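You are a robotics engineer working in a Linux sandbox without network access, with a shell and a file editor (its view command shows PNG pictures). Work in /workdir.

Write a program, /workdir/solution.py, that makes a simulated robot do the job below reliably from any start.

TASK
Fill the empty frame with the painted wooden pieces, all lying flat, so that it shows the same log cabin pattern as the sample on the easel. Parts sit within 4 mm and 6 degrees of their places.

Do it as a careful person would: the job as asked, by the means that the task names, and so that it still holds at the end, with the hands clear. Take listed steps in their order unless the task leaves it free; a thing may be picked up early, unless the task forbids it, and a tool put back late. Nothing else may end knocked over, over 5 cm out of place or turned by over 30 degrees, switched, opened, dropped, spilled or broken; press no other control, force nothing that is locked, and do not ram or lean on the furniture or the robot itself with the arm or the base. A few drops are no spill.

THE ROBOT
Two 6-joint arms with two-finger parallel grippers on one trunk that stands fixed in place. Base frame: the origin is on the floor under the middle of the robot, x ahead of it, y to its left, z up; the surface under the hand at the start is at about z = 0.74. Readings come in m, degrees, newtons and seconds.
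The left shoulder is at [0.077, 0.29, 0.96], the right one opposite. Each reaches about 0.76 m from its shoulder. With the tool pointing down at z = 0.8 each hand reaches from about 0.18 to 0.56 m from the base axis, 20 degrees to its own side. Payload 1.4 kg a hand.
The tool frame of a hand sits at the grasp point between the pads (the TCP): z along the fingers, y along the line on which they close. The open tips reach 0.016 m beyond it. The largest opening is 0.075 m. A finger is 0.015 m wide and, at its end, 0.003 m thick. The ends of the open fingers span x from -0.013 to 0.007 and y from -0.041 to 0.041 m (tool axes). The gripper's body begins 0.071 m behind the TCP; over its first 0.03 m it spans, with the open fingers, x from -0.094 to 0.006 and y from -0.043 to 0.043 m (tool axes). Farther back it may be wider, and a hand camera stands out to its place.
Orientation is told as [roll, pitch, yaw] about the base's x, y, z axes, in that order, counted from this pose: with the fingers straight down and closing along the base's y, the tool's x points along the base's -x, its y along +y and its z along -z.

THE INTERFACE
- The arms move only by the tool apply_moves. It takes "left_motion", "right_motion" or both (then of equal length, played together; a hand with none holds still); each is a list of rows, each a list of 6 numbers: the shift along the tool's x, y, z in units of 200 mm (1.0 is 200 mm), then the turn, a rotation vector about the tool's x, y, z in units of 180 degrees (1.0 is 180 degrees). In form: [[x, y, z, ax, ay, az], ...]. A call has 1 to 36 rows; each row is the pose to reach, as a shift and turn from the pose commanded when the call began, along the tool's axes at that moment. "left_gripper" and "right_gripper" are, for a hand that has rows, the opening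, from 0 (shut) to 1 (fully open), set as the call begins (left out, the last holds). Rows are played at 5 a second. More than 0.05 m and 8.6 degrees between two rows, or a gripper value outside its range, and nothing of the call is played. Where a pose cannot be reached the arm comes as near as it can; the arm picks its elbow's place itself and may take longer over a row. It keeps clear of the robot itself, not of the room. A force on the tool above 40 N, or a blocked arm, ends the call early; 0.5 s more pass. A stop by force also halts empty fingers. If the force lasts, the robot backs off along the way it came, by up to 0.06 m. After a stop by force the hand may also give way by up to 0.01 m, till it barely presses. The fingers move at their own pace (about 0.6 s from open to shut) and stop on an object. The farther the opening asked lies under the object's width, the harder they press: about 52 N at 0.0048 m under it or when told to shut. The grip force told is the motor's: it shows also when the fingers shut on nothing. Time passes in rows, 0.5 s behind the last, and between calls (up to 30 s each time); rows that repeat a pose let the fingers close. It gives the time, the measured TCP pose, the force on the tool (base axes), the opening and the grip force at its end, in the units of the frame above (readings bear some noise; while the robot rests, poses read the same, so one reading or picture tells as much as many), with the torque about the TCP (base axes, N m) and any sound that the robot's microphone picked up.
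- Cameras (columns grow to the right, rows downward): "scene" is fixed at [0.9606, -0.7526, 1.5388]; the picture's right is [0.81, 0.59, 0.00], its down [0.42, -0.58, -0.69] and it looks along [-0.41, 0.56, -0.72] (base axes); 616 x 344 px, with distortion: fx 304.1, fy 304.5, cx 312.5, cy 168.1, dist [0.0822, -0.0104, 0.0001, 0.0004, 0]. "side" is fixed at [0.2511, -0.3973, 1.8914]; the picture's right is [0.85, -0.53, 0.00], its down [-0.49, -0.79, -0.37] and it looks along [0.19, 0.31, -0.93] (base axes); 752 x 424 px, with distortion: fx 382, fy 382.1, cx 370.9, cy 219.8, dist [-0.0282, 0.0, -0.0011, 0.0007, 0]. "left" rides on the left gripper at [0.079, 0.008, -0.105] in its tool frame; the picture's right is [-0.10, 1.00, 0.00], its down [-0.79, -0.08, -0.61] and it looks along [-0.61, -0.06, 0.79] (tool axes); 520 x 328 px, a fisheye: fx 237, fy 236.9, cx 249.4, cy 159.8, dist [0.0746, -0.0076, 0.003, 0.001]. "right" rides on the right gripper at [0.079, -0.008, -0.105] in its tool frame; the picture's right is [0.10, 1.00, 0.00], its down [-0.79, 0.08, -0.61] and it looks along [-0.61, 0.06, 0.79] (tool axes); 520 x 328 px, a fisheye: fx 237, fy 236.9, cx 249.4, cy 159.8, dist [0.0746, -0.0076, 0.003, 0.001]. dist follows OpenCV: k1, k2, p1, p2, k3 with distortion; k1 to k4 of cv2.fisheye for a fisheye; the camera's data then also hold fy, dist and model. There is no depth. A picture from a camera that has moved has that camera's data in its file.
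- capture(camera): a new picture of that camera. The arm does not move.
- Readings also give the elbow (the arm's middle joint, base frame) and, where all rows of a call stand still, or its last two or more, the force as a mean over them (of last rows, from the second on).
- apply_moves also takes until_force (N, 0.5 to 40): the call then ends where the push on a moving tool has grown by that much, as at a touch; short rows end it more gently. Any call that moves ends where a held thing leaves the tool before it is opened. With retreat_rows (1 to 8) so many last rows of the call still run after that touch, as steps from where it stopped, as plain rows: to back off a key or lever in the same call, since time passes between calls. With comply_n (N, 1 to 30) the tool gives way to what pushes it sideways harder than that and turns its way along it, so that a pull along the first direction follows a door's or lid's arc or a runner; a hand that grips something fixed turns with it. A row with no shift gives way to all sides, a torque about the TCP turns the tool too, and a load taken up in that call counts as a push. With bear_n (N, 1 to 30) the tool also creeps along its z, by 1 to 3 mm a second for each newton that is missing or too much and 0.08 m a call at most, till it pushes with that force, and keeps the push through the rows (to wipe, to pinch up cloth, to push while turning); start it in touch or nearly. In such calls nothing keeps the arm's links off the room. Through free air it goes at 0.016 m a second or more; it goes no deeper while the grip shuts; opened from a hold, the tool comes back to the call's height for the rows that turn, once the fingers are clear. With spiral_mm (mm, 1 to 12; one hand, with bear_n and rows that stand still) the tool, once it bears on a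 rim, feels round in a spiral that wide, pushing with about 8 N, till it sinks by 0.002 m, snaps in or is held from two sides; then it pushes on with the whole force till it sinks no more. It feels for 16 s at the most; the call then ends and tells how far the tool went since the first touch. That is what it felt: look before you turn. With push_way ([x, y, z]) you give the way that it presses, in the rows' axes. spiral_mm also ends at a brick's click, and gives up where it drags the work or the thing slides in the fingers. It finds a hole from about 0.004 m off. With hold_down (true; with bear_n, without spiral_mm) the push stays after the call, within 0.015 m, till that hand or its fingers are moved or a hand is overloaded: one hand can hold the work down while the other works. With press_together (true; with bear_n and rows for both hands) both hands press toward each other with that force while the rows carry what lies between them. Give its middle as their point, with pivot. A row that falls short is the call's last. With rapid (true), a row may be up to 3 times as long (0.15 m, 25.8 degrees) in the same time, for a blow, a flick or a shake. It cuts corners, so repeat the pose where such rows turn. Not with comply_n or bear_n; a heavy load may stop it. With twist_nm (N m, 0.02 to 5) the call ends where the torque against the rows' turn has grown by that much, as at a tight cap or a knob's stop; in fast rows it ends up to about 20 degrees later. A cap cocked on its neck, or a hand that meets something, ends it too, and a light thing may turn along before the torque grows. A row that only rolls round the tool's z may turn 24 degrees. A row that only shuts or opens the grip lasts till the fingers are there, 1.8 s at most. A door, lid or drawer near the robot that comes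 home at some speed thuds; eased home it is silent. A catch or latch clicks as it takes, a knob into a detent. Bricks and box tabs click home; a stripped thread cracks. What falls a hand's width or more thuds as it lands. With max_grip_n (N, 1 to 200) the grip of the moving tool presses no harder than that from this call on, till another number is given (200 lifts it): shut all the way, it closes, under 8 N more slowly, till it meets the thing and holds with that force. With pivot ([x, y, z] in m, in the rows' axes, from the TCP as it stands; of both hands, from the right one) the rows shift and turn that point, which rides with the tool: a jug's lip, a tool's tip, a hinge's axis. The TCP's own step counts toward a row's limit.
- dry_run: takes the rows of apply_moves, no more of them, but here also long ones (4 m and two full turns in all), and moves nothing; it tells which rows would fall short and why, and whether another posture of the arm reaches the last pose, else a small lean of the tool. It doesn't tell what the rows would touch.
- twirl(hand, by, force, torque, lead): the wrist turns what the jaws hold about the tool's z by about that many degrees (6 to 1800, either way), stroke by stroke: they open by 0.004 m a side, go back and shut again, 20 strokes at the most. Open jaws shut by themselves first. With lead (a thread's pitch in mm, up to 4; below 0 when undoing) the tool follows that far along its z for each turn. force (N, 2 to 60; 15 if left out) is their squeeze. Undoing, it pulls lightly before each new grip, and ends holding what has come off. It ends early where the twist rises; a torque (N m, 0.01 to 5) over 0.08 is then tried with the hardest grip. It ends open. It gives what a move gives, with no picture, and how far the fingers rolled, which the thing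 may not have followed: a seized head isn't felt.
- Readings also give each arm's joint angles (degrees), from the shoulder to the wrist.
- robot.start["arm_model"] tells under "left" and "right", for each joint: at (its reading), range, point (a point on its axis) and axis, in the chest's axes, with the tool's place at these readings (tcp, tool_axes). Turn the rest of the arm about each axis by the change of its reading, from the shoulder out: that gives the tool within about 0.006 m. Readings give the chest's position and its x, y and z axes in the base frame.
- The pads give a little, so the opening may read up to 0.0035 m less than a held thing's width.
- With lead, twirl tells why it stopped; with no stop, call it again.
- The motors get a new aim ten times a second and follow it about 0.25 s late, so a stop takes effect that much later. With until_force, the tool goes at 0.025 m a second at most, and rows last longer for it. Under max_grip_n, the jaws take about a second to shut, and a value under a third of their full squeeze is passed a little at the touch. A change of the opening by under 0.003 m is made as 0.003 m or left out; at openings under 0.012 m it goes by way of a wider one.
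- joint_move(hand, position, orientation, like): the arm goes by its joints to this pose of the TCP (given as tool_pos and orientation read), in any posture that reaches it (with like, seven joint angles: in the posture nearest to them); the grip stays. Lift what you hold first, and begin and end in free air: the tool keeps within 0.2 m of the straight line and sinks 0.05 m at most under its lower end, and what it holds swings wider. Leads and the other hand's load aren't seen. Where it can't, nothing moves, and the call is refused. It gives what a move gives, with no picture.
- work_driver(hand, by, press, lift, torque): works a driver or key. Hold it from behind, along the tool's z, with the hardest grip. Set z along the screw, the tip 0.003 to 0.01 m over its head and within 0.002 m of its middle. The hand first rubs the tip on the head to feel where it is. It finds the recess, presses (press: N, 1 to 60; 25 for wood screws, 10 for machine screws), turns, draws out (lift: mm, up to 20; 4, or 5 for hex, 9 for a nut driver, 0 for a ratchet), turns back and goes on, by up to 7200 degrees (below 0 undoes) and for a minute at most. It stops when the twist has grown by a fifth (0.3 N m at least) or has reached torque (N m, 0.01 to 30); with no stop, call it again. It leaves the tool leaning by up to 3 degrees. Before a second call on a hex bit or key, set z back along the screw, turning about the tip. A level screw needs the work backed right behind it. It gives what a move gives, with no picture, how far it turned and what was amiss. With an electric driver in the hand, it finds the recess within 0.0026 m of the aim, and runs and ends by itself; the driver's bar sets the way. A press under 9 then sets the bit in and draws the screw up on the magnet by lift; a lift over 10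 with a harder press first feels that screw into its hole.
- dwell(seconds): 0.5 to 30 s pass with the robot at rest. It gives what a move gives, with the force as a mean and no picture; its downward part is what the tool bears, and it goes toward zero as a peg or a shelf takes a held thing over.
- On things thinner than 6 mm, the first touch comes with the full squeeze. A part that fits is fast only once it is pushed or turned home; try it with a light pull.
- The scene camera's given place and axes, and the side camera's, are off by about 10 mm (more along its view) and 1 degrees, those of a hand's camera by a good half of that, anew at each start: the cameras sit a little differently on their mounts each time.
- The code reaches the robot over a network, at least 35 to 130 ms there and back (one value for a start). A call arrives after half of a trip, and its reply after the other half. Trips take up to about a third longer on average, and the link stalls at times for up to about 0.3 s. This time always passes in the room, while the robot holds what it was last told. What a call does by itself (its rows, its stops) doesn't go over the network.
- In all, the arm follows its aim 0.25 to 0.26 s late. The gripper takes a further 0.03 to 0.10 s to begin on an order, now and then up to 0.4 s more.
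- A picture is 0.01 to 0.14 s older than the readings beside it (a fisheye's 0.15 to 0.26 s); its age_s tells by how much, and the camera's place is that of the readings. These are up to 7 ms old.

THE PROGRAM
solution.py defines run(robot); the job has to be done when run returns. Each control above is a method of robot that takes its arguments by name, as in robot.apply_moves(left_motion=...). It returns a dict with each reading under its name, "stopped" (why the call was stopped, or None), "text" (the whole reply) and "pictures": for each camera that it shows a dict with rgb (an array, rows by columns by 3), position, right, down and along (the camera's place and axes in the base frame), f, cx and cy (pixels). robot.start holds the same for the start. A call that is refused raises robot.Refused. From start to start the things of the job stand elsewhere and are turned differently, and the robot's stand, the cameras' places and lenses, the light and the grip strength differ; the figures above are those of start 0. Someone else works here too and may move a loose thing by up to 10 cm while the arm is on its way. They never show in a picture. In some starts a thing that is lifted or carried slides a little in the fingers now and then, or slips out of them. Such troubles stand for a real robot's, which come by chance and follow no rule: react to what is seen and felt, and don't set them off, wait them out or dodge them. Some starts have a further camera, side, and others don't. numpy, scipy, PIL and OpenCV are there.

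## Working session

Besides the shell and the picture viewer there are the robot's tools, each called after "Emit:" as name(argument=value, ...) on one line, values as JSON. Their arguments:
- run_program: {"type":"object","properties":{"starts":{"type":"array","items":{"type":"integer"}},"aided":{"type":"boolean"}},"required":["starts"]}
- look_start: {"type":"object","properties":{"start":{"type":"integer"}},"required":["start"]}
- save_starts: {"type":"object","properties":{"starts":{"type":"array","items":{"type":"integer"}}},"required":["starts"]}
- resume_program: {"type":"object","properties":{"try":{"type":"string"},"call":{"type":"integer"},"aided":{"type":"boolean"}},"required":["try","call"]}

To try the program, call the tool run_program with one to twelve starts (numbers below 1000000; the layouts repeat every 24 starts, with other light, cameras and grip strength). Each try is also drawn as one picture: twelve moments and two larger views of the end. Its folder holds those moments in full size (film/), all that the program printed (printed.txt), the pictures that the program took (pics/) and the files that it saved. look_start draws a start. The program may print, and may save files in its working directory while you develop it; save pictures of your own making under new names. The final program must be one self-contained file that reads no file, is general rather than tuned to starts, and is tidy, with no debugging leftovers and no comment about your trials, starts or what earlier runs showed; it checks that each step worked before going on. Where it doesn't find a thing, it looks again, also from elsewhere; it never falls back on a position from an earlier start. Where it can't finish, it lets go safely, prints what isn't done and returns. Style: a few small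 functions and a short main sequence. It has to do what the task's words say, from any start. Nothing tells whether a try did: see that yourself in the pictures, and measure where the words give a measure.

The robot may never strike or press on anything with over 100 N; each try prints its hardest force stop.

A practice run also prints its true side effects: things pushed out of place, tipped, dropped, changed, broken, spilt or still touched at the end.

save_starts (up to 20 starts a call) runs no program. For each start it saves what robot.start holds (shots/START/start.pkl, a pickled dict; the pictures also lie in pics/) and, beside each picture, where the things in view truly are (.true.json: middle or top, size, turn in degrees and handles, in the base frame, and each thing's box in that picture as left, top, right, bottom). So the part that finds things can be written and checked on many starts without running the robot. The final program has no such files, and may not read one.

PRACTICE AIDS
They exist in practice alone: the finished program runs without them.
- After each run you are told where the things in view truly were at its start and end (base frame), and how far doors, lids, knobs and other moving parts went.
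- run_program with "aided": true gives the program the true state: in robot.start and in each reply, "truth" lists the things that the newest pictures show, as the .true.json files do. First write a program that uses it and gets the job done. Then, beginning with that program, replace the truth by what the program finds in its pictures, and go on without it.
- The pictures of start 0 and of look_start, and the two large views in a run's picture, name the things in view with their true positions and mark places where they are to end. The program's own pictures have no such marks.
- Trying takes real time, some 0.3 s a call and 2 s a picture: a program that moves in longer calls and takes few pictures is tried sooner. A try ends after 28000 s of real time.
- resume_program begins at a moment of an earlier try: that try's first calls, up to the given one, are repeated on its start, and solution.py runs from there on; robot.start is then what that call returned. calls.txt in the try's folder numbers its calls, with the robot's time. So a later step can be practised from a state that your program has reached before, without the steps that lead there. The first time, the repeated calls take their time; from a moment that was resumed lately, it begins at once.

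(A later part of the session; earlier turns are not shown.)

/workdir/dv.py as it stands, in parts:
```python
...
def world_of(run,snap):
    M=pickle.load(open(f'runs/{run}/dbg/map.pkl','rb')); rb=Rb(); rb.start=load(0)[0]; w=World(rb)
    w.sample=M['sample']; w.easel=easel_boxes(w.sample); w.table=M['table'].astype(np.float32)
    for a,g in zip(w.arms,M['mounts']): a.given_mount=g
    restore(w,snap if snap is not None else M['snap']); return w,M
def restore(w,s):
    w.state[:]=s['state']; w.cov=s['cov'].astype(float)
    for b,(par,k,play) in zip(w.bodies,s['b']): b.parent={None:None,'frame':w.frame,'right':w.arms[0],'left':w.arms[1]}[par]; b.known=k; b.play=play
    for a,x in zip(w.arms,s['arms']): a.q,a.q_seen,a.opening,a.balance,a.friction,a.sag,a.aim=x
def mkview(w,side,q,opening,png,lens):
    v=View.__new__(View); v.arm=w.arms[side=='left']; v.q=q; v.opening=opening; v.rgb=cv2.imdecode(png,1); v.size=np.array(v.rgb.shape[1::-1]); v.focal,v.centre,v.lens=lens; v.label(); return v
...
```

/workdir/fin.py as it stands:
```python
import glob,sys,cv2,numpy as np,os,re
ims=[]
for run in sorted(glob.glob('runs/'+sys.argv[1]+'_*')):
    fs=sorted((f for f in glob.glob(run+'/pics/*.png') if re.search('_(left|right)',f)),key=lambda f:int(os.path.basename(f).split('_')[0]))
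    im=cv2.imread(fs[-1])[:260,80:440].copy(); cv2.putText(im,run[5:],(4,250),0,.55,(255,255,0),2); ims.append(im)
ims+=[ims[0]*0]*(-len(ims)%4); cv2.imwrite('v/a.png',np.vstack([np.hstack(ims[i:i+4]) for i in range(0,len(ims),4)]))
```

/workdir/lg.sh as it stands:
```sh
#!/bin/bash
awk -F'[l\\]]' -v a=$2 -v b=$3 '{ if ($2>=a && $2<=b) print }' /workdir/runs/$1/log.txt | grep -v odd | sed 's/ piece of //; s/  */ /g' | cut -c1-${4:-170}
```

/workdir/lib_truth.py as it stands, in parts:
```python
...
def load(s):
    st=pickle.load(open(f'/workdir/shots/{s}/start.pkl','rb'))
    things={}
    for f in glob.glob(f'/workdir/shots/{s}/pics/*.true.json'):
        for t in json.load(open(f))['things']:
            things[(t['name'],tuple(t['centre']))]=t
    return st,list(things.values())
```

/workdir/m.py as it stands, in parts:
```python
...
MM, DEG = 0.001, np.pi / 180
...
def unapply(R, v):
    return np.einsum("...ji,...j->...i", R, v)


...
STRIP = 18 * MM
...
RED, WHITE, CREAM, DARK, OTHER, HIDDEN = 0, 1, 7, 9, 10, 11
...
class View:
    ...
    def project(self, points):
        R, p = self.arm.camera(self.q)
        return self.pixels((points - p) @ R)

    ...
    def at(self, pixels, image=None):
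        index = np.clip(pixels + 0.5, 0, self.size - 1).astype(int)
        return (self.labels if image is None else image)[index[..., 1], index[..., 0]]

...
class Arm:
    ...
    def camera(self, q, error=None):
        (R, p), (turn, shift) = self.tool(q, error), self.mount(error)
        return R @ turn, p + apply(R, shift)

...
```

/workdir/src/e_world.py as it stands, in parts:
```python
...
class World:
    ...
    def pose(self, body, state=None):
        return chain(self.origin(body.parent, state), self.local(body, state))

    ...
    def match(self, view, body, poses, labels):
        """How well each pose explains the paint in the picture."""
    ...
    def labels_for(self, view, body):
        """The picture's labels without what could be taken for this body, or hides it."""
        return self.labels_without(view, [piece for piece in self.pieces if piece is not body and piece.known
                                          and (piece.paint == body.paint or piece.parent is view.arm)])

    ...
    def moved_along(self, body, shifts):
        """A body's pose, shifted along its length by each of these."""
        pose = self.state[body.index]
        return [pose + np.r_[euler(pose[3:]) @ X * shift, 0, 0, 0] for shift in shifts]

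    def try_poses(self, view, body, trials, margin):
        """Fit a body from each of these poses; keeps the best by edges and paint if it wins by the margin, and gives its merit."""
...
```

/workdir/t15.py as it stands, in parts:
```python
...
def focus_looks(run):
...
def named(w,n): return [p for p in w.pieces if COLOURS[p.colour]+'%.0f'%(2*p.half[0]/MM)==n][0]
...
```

View /workdir/runs/032_start87/film.png

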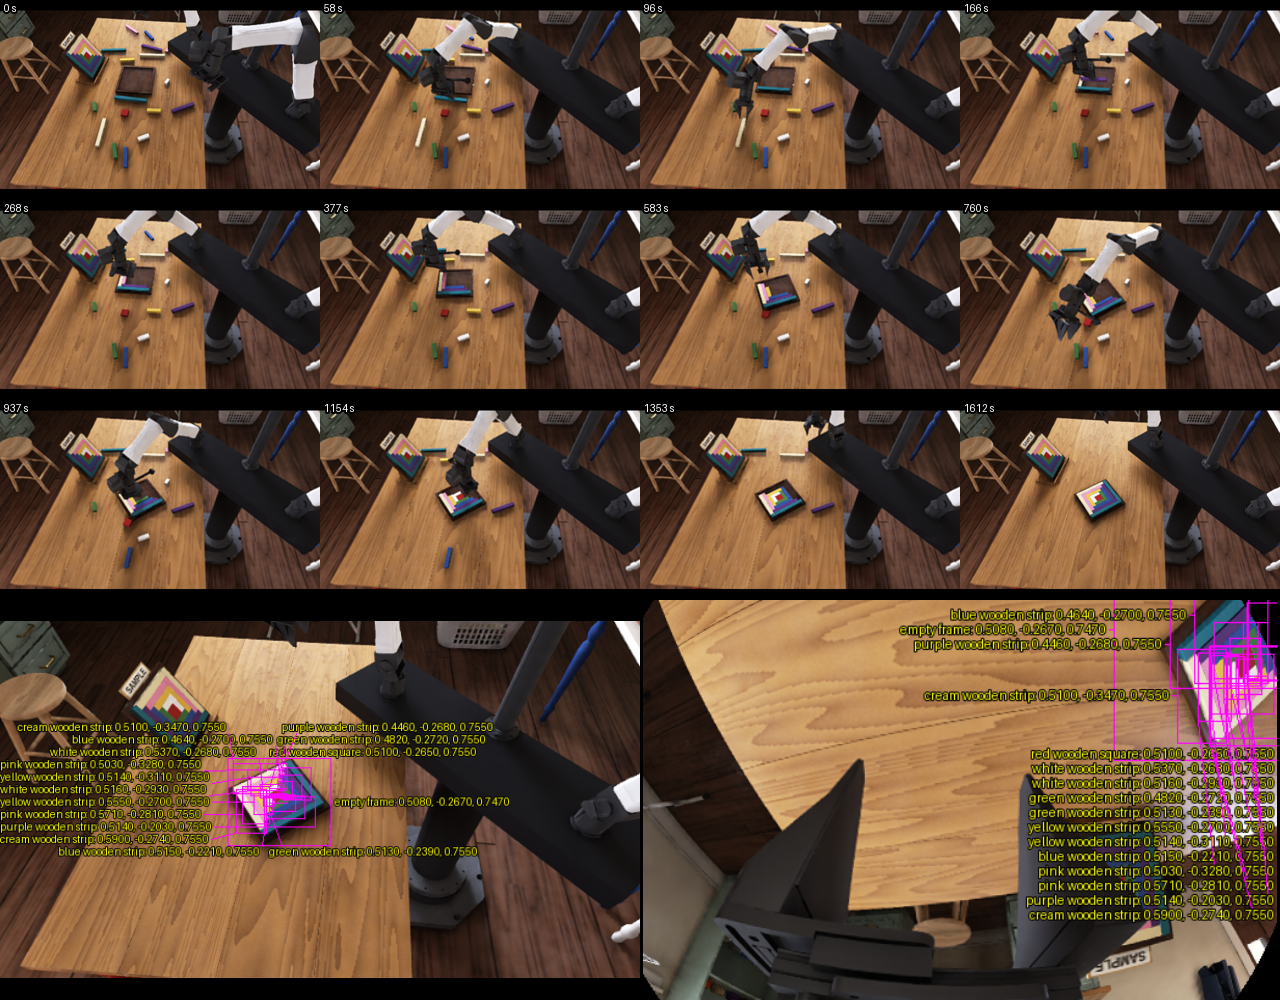

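```bash
cd /workdir && export OMP_NUM_THREADS=1 OPENBLAS_NUM_THREADS=1 && ./lg.sh 032_start87 27 50 | grep -v glide; cat dv.py; cat t26.py
```

```text
[c128 l27] look r 0.43s frame 1 0.84 [ 439.5 -392.3] -44.4
[c128 l27] -> inspect True gaps [ 0.3 -0.6 -0. 0.3 -0.6 -1.5] roll -2.4 fit 0.58
[c128 l27] -> examine None gaps [ 0.3 -0.5 -0. 0.3 -0.6 -0. ] roll -0.0 fit 0.58
[c128 l27] -> lay True gaps [ 0.3 -0.5 -0. 0.3 -0.6 -0. ] roll -0.0 fit 0.58
[c128 l27] lay pink108 mm
[c128 l27] pick right pink108 mm tilt -10 roll 0 along 11
[c130 l28] look r 0.30s frame 0 0.00 [ 439.5 -392.3] -44.4
[c132 l29] look r 0.27s frame 0 0.00 [ 439.5 -392.3] -44.4
[c134 l29] shut [0.0749, 0.0166]
[c136 l30] look r 0.27s frame 0 0.00 [ 439.5 -392.3] -44.4 held 1 0.80 [ 9.3 -0. -18.5] [ 0. -10. -179.9]
[c136 l30] -> pick True
[c136 l30] seat right pink108 mm short 0
[c138 l31] look r 0.37s frame 1 0.87 [ 439.7 -391.9] -44.5 held 1 0.80 [ 8.8 -0. -18.1] [ 0.1 -10.6 -179.8]
[c140 l32] look r 0.39s frame 1 0.90 [ 439.8 -391.8] -44.5 held 1 0.81 [ 8.6 0. -18. ] [ 0.1 -11. -179.8]
[c148 l33] look r 0.47s frame 1 0.89 [ 440. -392.9] -44.7
[c148 l33] -> seat None gaps [-0.6 0.1 1.2 0.1 0.4 -5.7] roll 4.6 fit 0.71
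[c148 l33] examine pink108 mm
[c148 l33] inspect pink108 mm
[c150 l34] look r 0.61s frame 1 0.83 [ 440.4 -391.9] -44.6
[c150 l34] -> inspect True gaps [-0.5 0.1 2. -0.5 0.6 -7.8] roll 5.0 fit 0.64
[c150 l34] inspect pink108 mm
[c152 l35] look r 0.29s frame 1 0.87 [ 440.3 -391.8] -44.6
[c152 l35] -> inspect True gaps [ 0.5 0.1 -1. 2.9 0.3 -7. ] roll -3.3 fit 0.72
[c152 l35] inspect pink108 mm
[c154 l36] look r 0.47s frame 1 0.86 [ 440.3 -391.6] -44.6
[c154 l36] -> inspect True gaps [ 0.2 -0.9 0.4 -0.3 0.3 -15.2] roll 1.6 fit 0.82
[c154 l36] -> examine None gaps [ 0.2 -0.9 0.4 -0.3 0.3 -15.2] roll 1.6 fit 0.82
[c154 l36] pick right pink108 mm tilt 10 roll -0 along -47
[c156 l37] look r 0.29s frame 1 0.94 [ 440.2 -391.6] -44.5
[c157 l37] -> pick False gaps [ 0.4 -13.6 1.3 -0.6 -11.1 -22. ] roll -0.6 fit 0.60
[c157 l37] pick right pink108 mm tilt 10 roll -0 along -20
[c159 l38] look r 0.49s frame 1 0.93 [ 440.2 -391.5] -44.5
[c161 l39] look r 0.43s frame 1 0.87 [ 440.1 -391.5] -44.5
[c163 l39] shut [0.0749, 0.017]
[c165 l40] look r 0.41s frame 1 0.94 [ 440.1 -391.4] -44.5 held 1 0.72 [-15.7 -0. -19.2] [ -0. 10.2 -180. ]
[c165 l40] -> pick True
[c165 l40] seat right pink108 mm short 0
[c167 l41] look r 0.45s frame 1 0.93 [ 440.1 -391.4] -44.5 held 1 0.75 [-15.9 -0.1 -18.7] [ -0.1 10.2 -180. ]
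[c169 l42] look r 0.27s frame 1 0.94 [ 440.1 -391.4] -44.5 held 1 0.70 [-15.5 -0.1 -18.7] [ -0.1 9.8 -179.9]
[c175 l43] look r 0.53s frame 1 0.88 [ 440.7 -393.4] -44.6
[c175 l43] -> seat None gaps [ 2.8 1. -1.2 4.4 1. -0.7] roll 0.6 fit 0.76
[c175 l43] examine pink108 mm
[c175 l43] inspect pink108 mm
[c177 l44] look r 0.43s frame 1 0.94 [ 441.3 -392.7] -44.5
[c177 l44] -> inspect True gaps [ 3.1 0.7 -0.7 4.7 0.7 1.4] roll -0.4 fit 0.69
[c177 l44] -> examine None gaps [ 3. 0.7 -0. 4.7 0.8 0. ] roll -0.0 fit 0.69
[c177 l44] push pink108 mm right in lean 0 [12.1 0. 0. ]
[c179 l45] look r 0.41s frame 1 0.86 [ 441.3 -392.8] -44.5
[c180 l45] shut [0.0749, 0.0]
[c181 l46] look r 0.37s frame 1 0.92 [ 441.3 -392.8] -44.5
[c182 l46] shut [0.0749, 0.0]
[c186 l47] look r 0.43s frame 1 0.90 [ 441.6 -392.5] -44.5
[c186 l47] -> push None gaps [ 1.4 2.3 0.5 -0.2 2.3 -2.6] roll 0.7 fit 0.70
[c186 l47] examine pink108 mm
[c186 l47] inspect pink108 mm
[c188 l48] look r 0.37s frame 1 0.95 [ 441.6 -392.5] -44.5
[c188 l48] -> inspect True gaps [ 1.3 1.8 0.8 -0.1 1.9 -2.2] roll 1.0 fit 0.62
[c188 l48] -> examine None gaps [ 1.4 1.3 -0. 0. 1.3 -0.1] roll 0.0 fit 0.62
[c188 l48] -> lay True gaps [ 1.4 1.3 -0. 0. 1.3 -0.1] roll 0.0 fit 0.62
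[c188 l48] lay blue108 mm
[c188 l48] pick right blue108 mm tilt 0 roll 0 along 0
[c190 l49] look r 0.33s frame 0 0.00 [ 441.5 -392.4] -44.5
[c192 l50] look r 0.12s frame 0 0.00 [ 441.5 -392.4] -44.5
[c194 l50] shut [0.0749, 0.0166]
from off import *
def world_of(run,snap):
    M=pickle.load(open(f'runs/{run}/dbg/map.pkl','rb')); rb=Rb(); rb.start=load(0)[0]; w=World(rb)
    w.sample=M['sample']; w.easel=easel_boxes(w.sample); w.table=M['table'].astype(np.float32)
    for a,g in zip(w.arms,M['mounts']): a.given_mount=g
    restore(w,snap if snap is not None else M['snap']); return w,M
def restore(w,s):
    w.state[:]=s['state']; w.cov=s['cov'].astype(float)
    for b,(par,k,play) in zip(w.bodies,s['b']): b.parent={None:None,'frame':w.frame,'right':w.arms[0],'left':w.arms[1]}[par]; b.known=k; b.play=play
    for a,x in zip(w.arms,s['arms']): a.q,a.q_seen,a.opening,a.balance,a.friction,a.sag,a.aim=x
def mkview(w,side,q,opening,png,lens):
    v=View.__new__(View); v.arm=w.arms[side=='left']; v.q=q; v.opening=opening; v.rgb=cv2.imdecode(png,1); v.size=np.array(v.rgb.shape[1::-1]); v.focal,v.centre,v.lens=lens; v.label(); return v
def get(run,n,when='after'):
    d=pickle.load(open(f'runs/{run}/dbg/{n:03d}.pkl','rb')); w,M=world_of(run,d[when]); v=mkview(w,d['side'],d['q'],d['opening'],d['png'],d['lens'])
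    for b,s,f in zip(w.bodies,d['seen'],d['fit']): b.seen=s; b.fit=f
    return w,v
def show(run,ns,cols=3,sc=1.25,when='after',raw=False,crop=None):
    ims=[]
    for n in ns:
        w,v=get(run,n,when)
        if raw:
            for b in w.bodies: b.known=False
        im=overlay(w,v,sc)
        if crop: im=im[int(crop[1]*sc):int(crop[3]*sc),int(crop[0]*sc):int(crop[2]*sc)].copy()
        cv2.putText(im,str(n),(4,18),0,.6,(255,255,0),2); ims.append(im)
    tile(ims,cols)
if __name__=='__main__':
    ns=list(map(int,sys.argv[2:])); show(sys.argv[1],ns,3 if len(ns)>4 else 2,1.0 if len(ns)>4 else 1.4)
from dv import *
run=sys.argv[1]; k=int(sys.argv[2])
for n in map(int,sys.argv[3:]):
    w,v=get(run,n); p=w.pieces[k]; w.focus=p; t=[o for o in w.pieces if o.colour==p.colour and o is not p][0]
    w.align_alone(v,[p],(3,2)); a='%.2f/%.0f m%.2f'%(p.fit,p.shown,w.match(v,p,w.state[p.index][None],w.labels_for(v,p))[0]); pos=w.state[p.index].copy()
    p.known=False; t.known=True; t.play=p.play; out=[]
    for tr in w.moved_along(p,[-STRIP/2,0,STRIP/2]):
        w.state[t.index]=tr; w.align_alone(v,[t],(4,3,2)); out.append('%.2f/%.0f m%.2f'%(t.fit,t.shown,w.match(v,t,w.state[t.index][None],w.labels_for(v,t))[0]))
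    print(n,v.arm.side[0],(pos[:3]/MM).round(),(pos[3:]/DEG).round(),a,'twin',out)
```

```bash
cd /workdir && export OMP_NUM_THREADS=1 OPENBLAS_NUM_THREADS=1 && python fin.py 032
```

```text
(no output)
```

View /workdir/v/a.png

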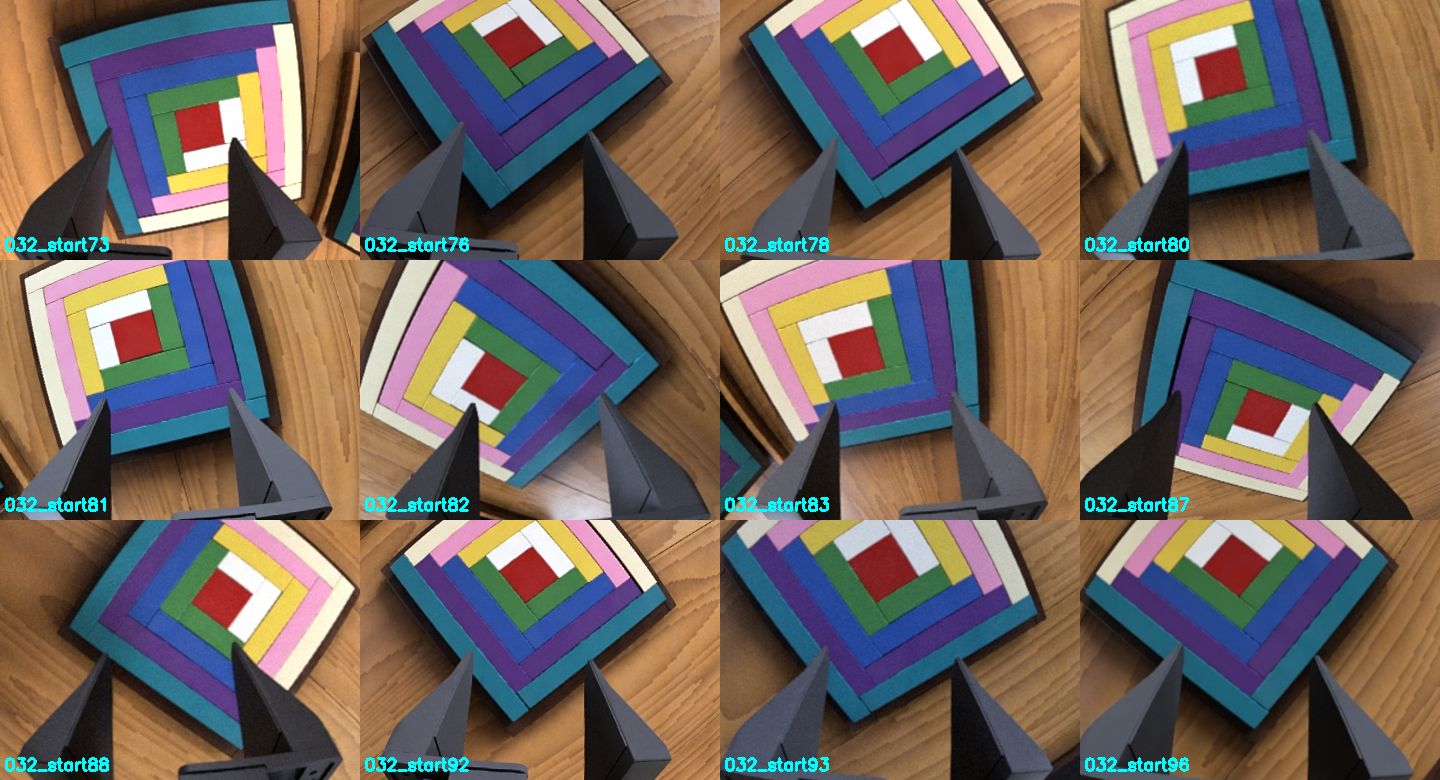

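```bash
cd /workdir && export OMP_NUM_THREADS=1 OPENBLAS_NUM_THREADS=1 && python dv.py 032_start87 28 29 30 31 34 44 && python t26.py 032_start87 9 28 29; python - <<'E'
from dv import *
w,M=world_of('032_start87',None)
for k in (9,10): print(w.pieces[k], w.pieces[k].known, w.state[w.pieces[k].index[:3]]/MM, w.state[w.pieces[k].index[3:]]/DEG)
E
./lg.sh 032_start87 0 2 | grep -v glide | head
```

```text
28 r [ 189. -796.  749.] [-0. -0. 96.] 0.81/17 m0.83 twin ['0.85/18 m1.00', '0.51/18 m0.43', '0.44/16 m0.33']
29 r [ 191. -795.  749.] [-0. -0. 96.] 0.83/17 m0.83 twin ['0.82/18 m1.00', '0.44/18 m0.43', '0.41/18 m0.33']
pink piece of 108 mm True [ 190.1  -794.54  749.01] [-0.    0.   96.08]
pink piece of 126 mm True [  99.   -485.39  748.99] [-0.01  0.01 26.69]
[c48 l0] map: missing []
[c48 l0] lay teal180 mm
[c48 l0] pick right teal180 mm tilt 0 roll 0 along 18
[c51 l1] look r 0.47s frame 1 0.93 [ 440.1 -390.3] -44.4
[c53 l2] look r 0.28s frame 1 0.85 [ 440. -390.4] -44.4
[c56 l2] shut [0.0749, 0.0166]
```

View /workdir/v/a.png

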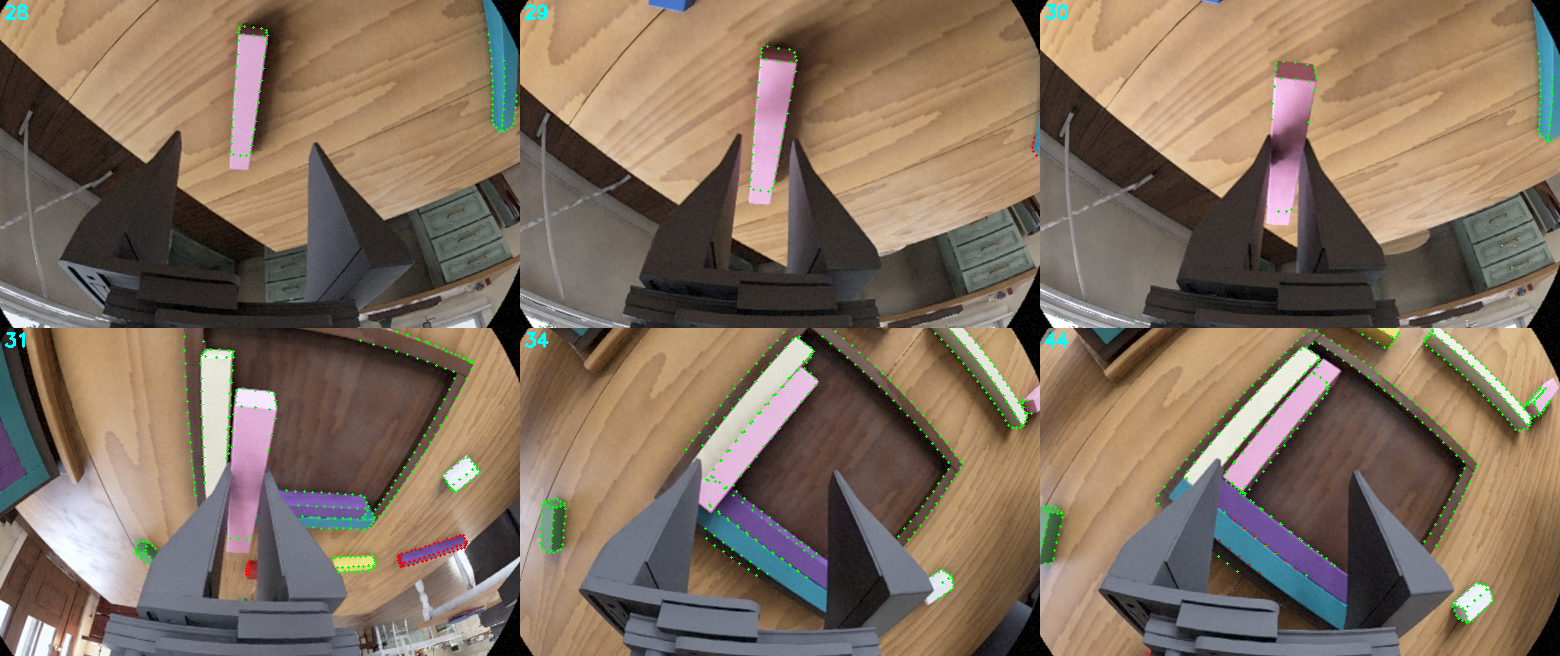

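```bash
cd /workdir && export OMP_NUM_THREADS=1 OPENBLAS_NUM_THREADS=1 && cat t15.py | head -30; cat > t28.py <<'E'
from dv import *
from t15 import focus_looks,named
def misfit(w,view,piece):
    R,p=w.pose(piece); eye=unapply(R,view.arm.camera(view.q)[1]-p)
    along=np.arange(-piece.half[0]-STRIP,piece.half[0]+STRIP,MM)
    labels=view.at(view.project(p+(along[:,None]*X+STRIP/2*Z)@R.T),w.labels_for(view,piece))
    foot=along+(along-eye[0])*STRIP/(eye[2]-STRIP/2)
    top=abs(along)<piece.half[0]-2*MM; beyond=np.minimum(abs(along),abs(foot))>piece.half[0]+2*MM
    ends=abs(along)>piece.half[0]-STRIP
    bare=(labels!=piece.paint)&(labels!=HIDDEN)
    return (top&bare).sum(),(top&bare&ends).sum(),(beyond&(labels==piece.paint)).sum()
rows=[]
runs=sorted(glob.glob('runs/03[12]_*'))+['runs/026_start4','runs/026_start6','runs/026_start15','runs/026_start21']
for run in runs[int(sys.argv[1])::2]:
    run=run[5:]; w,M=world_of(run,None)
    for n,name,ctx in focus_looks(run):
        d=pickle.load(open(f'runs/{run}/dbg/{n:03d}.pkl','rb')); restore(w,d['after']); p=named(w,name)
        t=[o for o in w.pieces if o.colour==p.colour and o is not p]
        if not t or p.parent or t[0].parent or not d['seen'][p.number] or not p.known: continue
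        t=t[0]; v=mkview(w,d['side'],d['q'],d['opening'],d['png'],d['lens']); w.focus=p
        m=lambda b:w.match(v,b,w.state[b.index][None],w.labels_for(v,b))[0]
        a=(d['fit'][p.number],m(p),*misfit(w,v,p))
        p.known=False; t.known=True; t.play=p.play; t.fit=-1
        w.try_poses(v,t,w.moved_along(p,[-STRIP/2,STRIP/2]),0); b=(t.fit,m(t),*misfit(w,v,t))
        rows.append((run,n,name,ctx,a,b))
pickle.dump(rows,open(f'len{sys.argv[1]}.pkl','wb'))
E
(timeout 560 python t28.py 0 & timeout 560 python t28.py 1; wait); ls -la len*.pkl
```

```text
from dv import *
import re
def focus_looks(run):
    cur=None; out=[]; ctx=''
    for l in open(f'runs/{run}/log.txt'):
        m=re.match(r'\[c(\d+) l(\d+)\] (.*)',l)
        if not m: continue
        t=m[3]
        if t.startswith('lay'): cur=t[4:].replace(' piece of ','').replace(' mm','')
        if t.startswith('audit'): cur=None
        if t[0]!=' ' and not t.startswith('inspect'): ctx=t.split()[0]
        if t.startswith('  look') and cur: out.append((int(m[2]),cur,ctx))
    return out
def named(w,n): return [p for p in w.pieces if COLOURS[p.colour]+'%.0f'%(2*p.half[0]/MM)==n][0]
def best_fit(w,v,p,pose,parent,play,shifts):
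    r=[]
    for s in shifts:
        w.put(p,chain(pose,(np.eye(3),s*MM*X)),play,parent); w.align_alone(v,[p],(4,3,2)); r.append(p.fit)
    return np.array(r)
if __name__=='__main__':
  rows=[]
  for run,top in [x.split(':') for x in sys.argv[1:]]:
    for n,name,ctx in focus_looks(run):
        if n>int(top): break
        w,v=get(run,n); p=named(w,name)
        if not p.seen or p.colour==RED: continue
        q=[o for o in w.pieces if o.colour==p.colour and o is not p][0]
        pose,par,play,f0=w.pose(p),p.parent,p.play,p.fit
        own=best_fit(w,v,p,pose,par,play,(0,-4,4)); p.known=False
        riv=best_fit(w,v,q,pose,par,play,(-9,9,-5,5,-13,13))
-rw-r--r-- 1 agent agent 72346 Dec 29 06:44 len0.pkl
-rw-r--r-- 1 agent agent 74700 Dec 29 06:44 len1.pkl
```

```bash
cd /workdir && export OMP_NUM_THREADS=1 OPENBLAS_NUM_THREADS=1 && cat > t29.py <<'E'
import pickle,numpy as np
rows=pickle.load(open('len0.pkl','rb'))+pickle.load(open('len1.pkl','rb'))
A=np.array([r[4] for r in rows],float);B=np.array([r[5] for r in rows],float)
sg=np.array([-1 if (r[0]=='032_start87' and r[2]=='pink108') or (r[0]=='031_start69' and r[1] in (10,11,14,15,25,26)) else 1 for r in rows])
print(len(rows))
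F=A[:,0]-B[:,0]; Mm=A[:,1]-B[:,1]; P=(B[:,2]+B[:,4]-A[:,2]-A[:,4])/16; P2=(B[:,3]+B[:,4]-A[:,3]-A[:,4])/16
for lab,D in (('fit+.4m',F+.4*Mm),('P',P),('P2',P2),('F+.15P',F+.15*P),('F+.25P',F+.25*P),('F+.25P2',F+.25*P2),('F+.4m+.25P',F+.4*Mm+.25*P),('F+.4m+.25P2',F+.4*Mm+.25*P2)):
    D=D*sg; print(lab,np.percentile(D,[0,1,3,10,25,50]).round(2),(D<0).sum(),[(rows[i][0][1:3]+rows[i][0][9:],rows[i][1],rows[i][2]) for i in np.argsort(D)[:5]])
for i in np.argsort((F+.25*P)*sg)[:14]: print(rows[i][:4],A[i].round(2),B[i].round(2),sg[i])
E
python t29.py
```

```text
671
fit+.4m [-0.33 -0.07 -0.03  0.02  0.12  0.19] 47 [('2615', 9, 'cream144'), ('3287', 172, 'green72'), ('3172', 2, 'teal180'), ('3157', 5, 'teal180'), ('3296', 63, 'pink108')]
P [-1.31 -0.08  0.    0.    0.75  0.94] 8 [('3287', 155, 'green72'), ('3282', 44, 'green72'), ('3287', 172, 'green72'), ('3163', 68, 'green72'), ('3287', 162, 'green72')]
P2 [-0.81  0.    0.    0.    0.75  0.94] 6 [('2615', 9, 'cream144'), ('3282', 44, 'green72'), ('3287', 155, 'green72'), ('266', 10, 'cream144'), ('3287', 172, 'green72')]
F+.15P [-0.43 -0.08 -0.03  0.02  0.18  0.25] 40 [('3287', 172, 'green72'), ('2615', 9, 'cream144'), ('3282', 44, 'green72'), ('3278', 17, 'cream144'), ('3287', 8, 'cream144')]
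F+.25P [-0.55 -0.11 -0.01  0.03  0.25  0.34] 32 [('3287', 172, 'green72'), ('2615', 9, 'cream144'), ('3282', 44, 'green72'), ('3163', 68, 'green72'), ('3287', 155, 'green72')]
F+.25P2 [-0.47 -0.04 -0.01  0.04  0.25  0.34] 29 [('2615', 9, 'cream144'), ('3287', 172, 'green72'), ('3287', 8, 'cream144'), ('3278', 17, 'cream144'), ('266', 10, 'cream144')]
F+.4m+.25P [-0.6  -0.08 -0.03  0.08  0.3   0.42] 32 [('3287', 172, 'green72'), ('2615', 9, 'cream144'), ('3282', 44, 'green72'), ('3287', 155, 'green72'), ('3287', 162, 'green72')]
F+.4m+.25P2 [-0.53 -0.05 -0.02  0.08  0.29  0.42] 29 [('2615', 9, 'cream144'), ('3287', 172, 'green72'), ('3282', 44, 'green72'), ('3287', 8, 'cream144'), ('3296', 63, 'pink108')]
('032_start87', 172, 'green72', 'rest') [ 0.53 -0.62 61.   25.    0.  ] [ 0.79 -0.49 42.   24.    0.  ] 1
('026_start15', 9, 'cream144', 'pick') [ 0.67  0.85  0.    0.   13.  ] [0.94 1.   0.   0.   0.  ] 1
('032_start82', 44, 'green72', 'pick') [ 0.73  0.08 32.   16.    0.  ] [ 0.71  0.29 13.   13.    0.  ] 1
('031_start63', 68, 'green72', 'rest') [ 0.84 -0.87 67.   31.    0.  ] [ 0.76 -0.86 49.   31.    0.  ] 1
('032_start87', 155, 'green72', 'push') [ 0.89 -0.67 59.   23.    0.  ] [ 0.73 -0.53 38.   20.    0.  ] 1
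('032_start87', 162, 'green72', 'push') [ 0.93 -0.47 59.   23.    0.  ] [ 0.82 -0.39 41.   23.    0.  ] 1
('032_start87', 8, 'cream144', 'pick') [0.81 0.9  0.   0.   1.  ] [0.9  0.84 0.   0.   0.  ] 1
('032_start78', 17, 'cream144', 'pick') [0.78 1.   0.   0.   0.  ] [0.9  0.78 1.   1.   0.  ] 1
('026_start6', 10, 'cream144', 'push') [0.84 0.51 0.   0.   2.  ] [0.9  0.43 0.   0.   0.  ] 1
('031_start69', 23, 'cream144', 'rest') [0.72 1.   0.   0.   0.  ] [0.88 0.76 6.   5.   0.  ] 1
('026_start6', 9, 'cream144', 'push') [0.8  0.72 0.   0.   0.  ] [0.85 0.68 0.   0.   0.  ] 1
('032_start96', 63, 'pink108', 'pick') [ 0.55  0.56  0.    0.   16.  ] [ 0.59  0.64  0.    0.   16.  ] 1
('032_start96', 98, 'yellow72', 'examine') [0.82 0.31 0.   0.   0.  ] [0.86 0.27 0.   0.   0.  ] 1
('032_start96', 67, 'pink108', 'push') [0.72 0.64 0.   0.   0.  ] [0.75 0.57 0.   0.   0.  ] 1
```

```bash
cd /workdir && export OMP_NUM_THREADS=1 OPENBLAS_NUM_THREADS=1 && python dv.py 032_start87 146 147 148 152 155 172 && cp v/a.png v/b.png && python dv.py 032_start82 43 44 && ./lg.sh 032_start87 143 175 | grep -v "glide\|shut" | cut -c1-120
```

```text
[c434 l143] look r 0.36s frame 0 0.00 [ 502.6 -269. ] -6.9
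[c434 l143] inspect green72 mm
[c434 l143] -> inspect False
[c434 l143] -> push None
[c434 l143] examine yellow72 mm
[c434 l143] inspect yellow72 mm
[c436 l144] look r 0.50s frame 1 0.83 [ 502.5 -269. ] -6.7
[c436 l144] -> inspect True gaps [ 5.7 1.9 -0. 0.8 2.1 0. ] roll 0.0 fit 0.92
[c436 l144] -> examine None gaps [ 5.7 1.9 -0. 0.8 2.1 0. ] roll 0.0 fit 0.92
[c436 l144] push yellow72 mm right in lean 0 [12.7 -0. 0. ]
[c438 l145] look r 0.38s frame 1 0.89 [ 502.6 -268.8] -6.7
[c440 l146] look r 0.44s frame 1 0.84 [ 502.6 -268.8] -6.7
[c445 l147] look r 0.44s frame 1 0.85 [ 502.7 -267.8] -6.5
[c445 l147] -> push None gaps [ 0.5 2.1 -1.1 -0.2 2.2 0.6] roll 0.3 fit 0.91
[c445 l147] examine yellow72 mm
[c445 l147] inspect yellow72 mm
[c447 l148] look r 0.32s frame 1 0.87 [ 502.8 -267.8] -6.5
[c447 l148] -> inspect True gaps [ 0.4 2.3 -1.5 -0.3 2.3 0.4] roll 0.0 fit 0.87
[c447 l148] -> examine None gaps [ 0.3 2. -0. -0.3 2. 0. ] roll -0.0 fit 0.87
[c447 l148] find green72 mm
[c447 l148] inspect green72 mm
[c447 l148] -> inspect False
[c447 l148] inspect green72 mm
[c449 l149] look r 0.41s frame 1 0.81 [ 502.7 -267.9] -6.5
[c449 l149] -> inspect True
[c449 l149] inspect green72 mm
[c451 l150] look r 0.23s frame 0 0.00 [ 502.6 -268. ] -6.5
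[c451 l150] -> inspect True
[c451 l150] -> find True
[c451 l150] push green72 mm right out lean 60 [-23.5 8.7 0.1]
[c453 l151] look r 0.17s frame 0 0.00 [ 502.6 -267.9] -6.5
[c455 l152] look r 0.30s frame 0 0.00 [ 502.6 -268. ] -6.5
[c456 l152] -> push None
[c456 l152] find green72 mm
[c456 l152] inspect green72 mm
[c456 l152] -> inspect False
[c456 l152] inspect green72 mm
[c458 l153] look r 0.36s frame 1 0.36 [ 502.7 -268. ] -6.7
[c458 l153] -> inspect True
[c458 l153] -> find True
[c458 l153] push green72 mm right out lean 60 [-23.6 8.3 0.1]
[c460 l154] look r 0.19s frame 0 0.00 [ 502.7 -268. ] -6.7
[c462 l155] look r 0.29s frame 0 0.00 [ 502.7 -268. ] -6.7
[c467 l156] look r 0.39s frame 0 0.00 [ 502.7 -268. ] -6.7
[c467 l156] inspect green72 mm
[c469 l157] look r 0.23s frame 0 0.00 [ 502.7 -268. ] -6.7
[c469 l157] -> inspect True
[c469 l157] -> push None
[c469 l157] push green72 mm right out lean 60 [-45. -0. 0.2]
[c471 l158] look r 0.17s frame 0 0.00 [ 502.7 -268. ] -6.7
[c473 l159] look r 0.31s frame 0 0.00 [ 502.7 -268. ] -6.7
[c478 l160] look r 0.35s frame 0 0.00 [ 502.7 -268. ] -6.7
[c478 l160] -> push None
[c478 l160] push green72 mm right out lean 60 [-44.9 2.9 0.1]
[c480 l161] look r 0.37s frame 0 0.00 [ 502.7 -268.1] -6.7
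[c482 l162] look r 0.31s frame 0 0.00 [ 502.7 -268. ] -6.7
[c487 l163] look r 0.32s frame 0 0.00 [ 502.7 -268.1] -6.7
[c487 l163] inspect green72 mm
[c489 l164] look r 0.24s frame 0 0.62 [ 502.7 -268.1] -6.7
[c489 l164] -> inspect True
[c489 l164] -> push None
[c489 l164] push green72 mm right out lean 60 [-54.2 36. 0.1]
[c491 l165] look r 0.23s frame 0 0.00 [ 502.7 -268.1] -6.7
[c493 l166] look r 0.38s frame 0 0.00 [ 502.7 -268.1] -6.7
[c498 l167] look r 0.39s frame 0 0.00 [ 502.7 -268.1] -6.7
[c498 l167] -> push None
[c498 l167] pick right green72 mm tilt 40 roll -17 along -37
[c500 l168] look r 0.39s frame 0 0.00 [ 502.7 -268.1] -6.7
[c502 l169] look r 0.33s frame 0 0.00 [ 502.7 -268.1] -6.7
[c506 l170] look r 0.21s frame 0 0.00 [ 502.7 -268.1] -6.7 held 0 0.00 [ 11.5 0. -37.2] [ 0. 40.9 0. ]
[c506 l170] -> pick True
[c506 l170] rest right green72 mm
[c508 l171] look r 0.12s frame 0 0.00 [ 502.7 -268.1] -6.7 held 0 0.00 [ 11.5 0. -37.2] [ 0. 40.9 0. ]
[c513 l172] look r 0.28s frame 0 0.00 [ 502.4 -267.9] -6.7
[c513 l172] -> rest None
[c513 l172] pick right green72 mm tilt 0 roll 0 along 0
[c515 l173] look r 0.45s frame 1 0.88 [ 502.4 -268.4] -6.7
[c517 l174] look r 0.46s frame 1 0.91 [ 502.4 -268.6] -6.7
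[c521 l175] look r 0.51s frame 1 0.91 [ 502.4 -268.6] -6.7 held 1 0.86 [ -1.6 0.3 -17.3] [-0.1 -0.8 -0.2]
[c521 l175] -> pick True
[c521 l175] seat right green72 mm short 0
```

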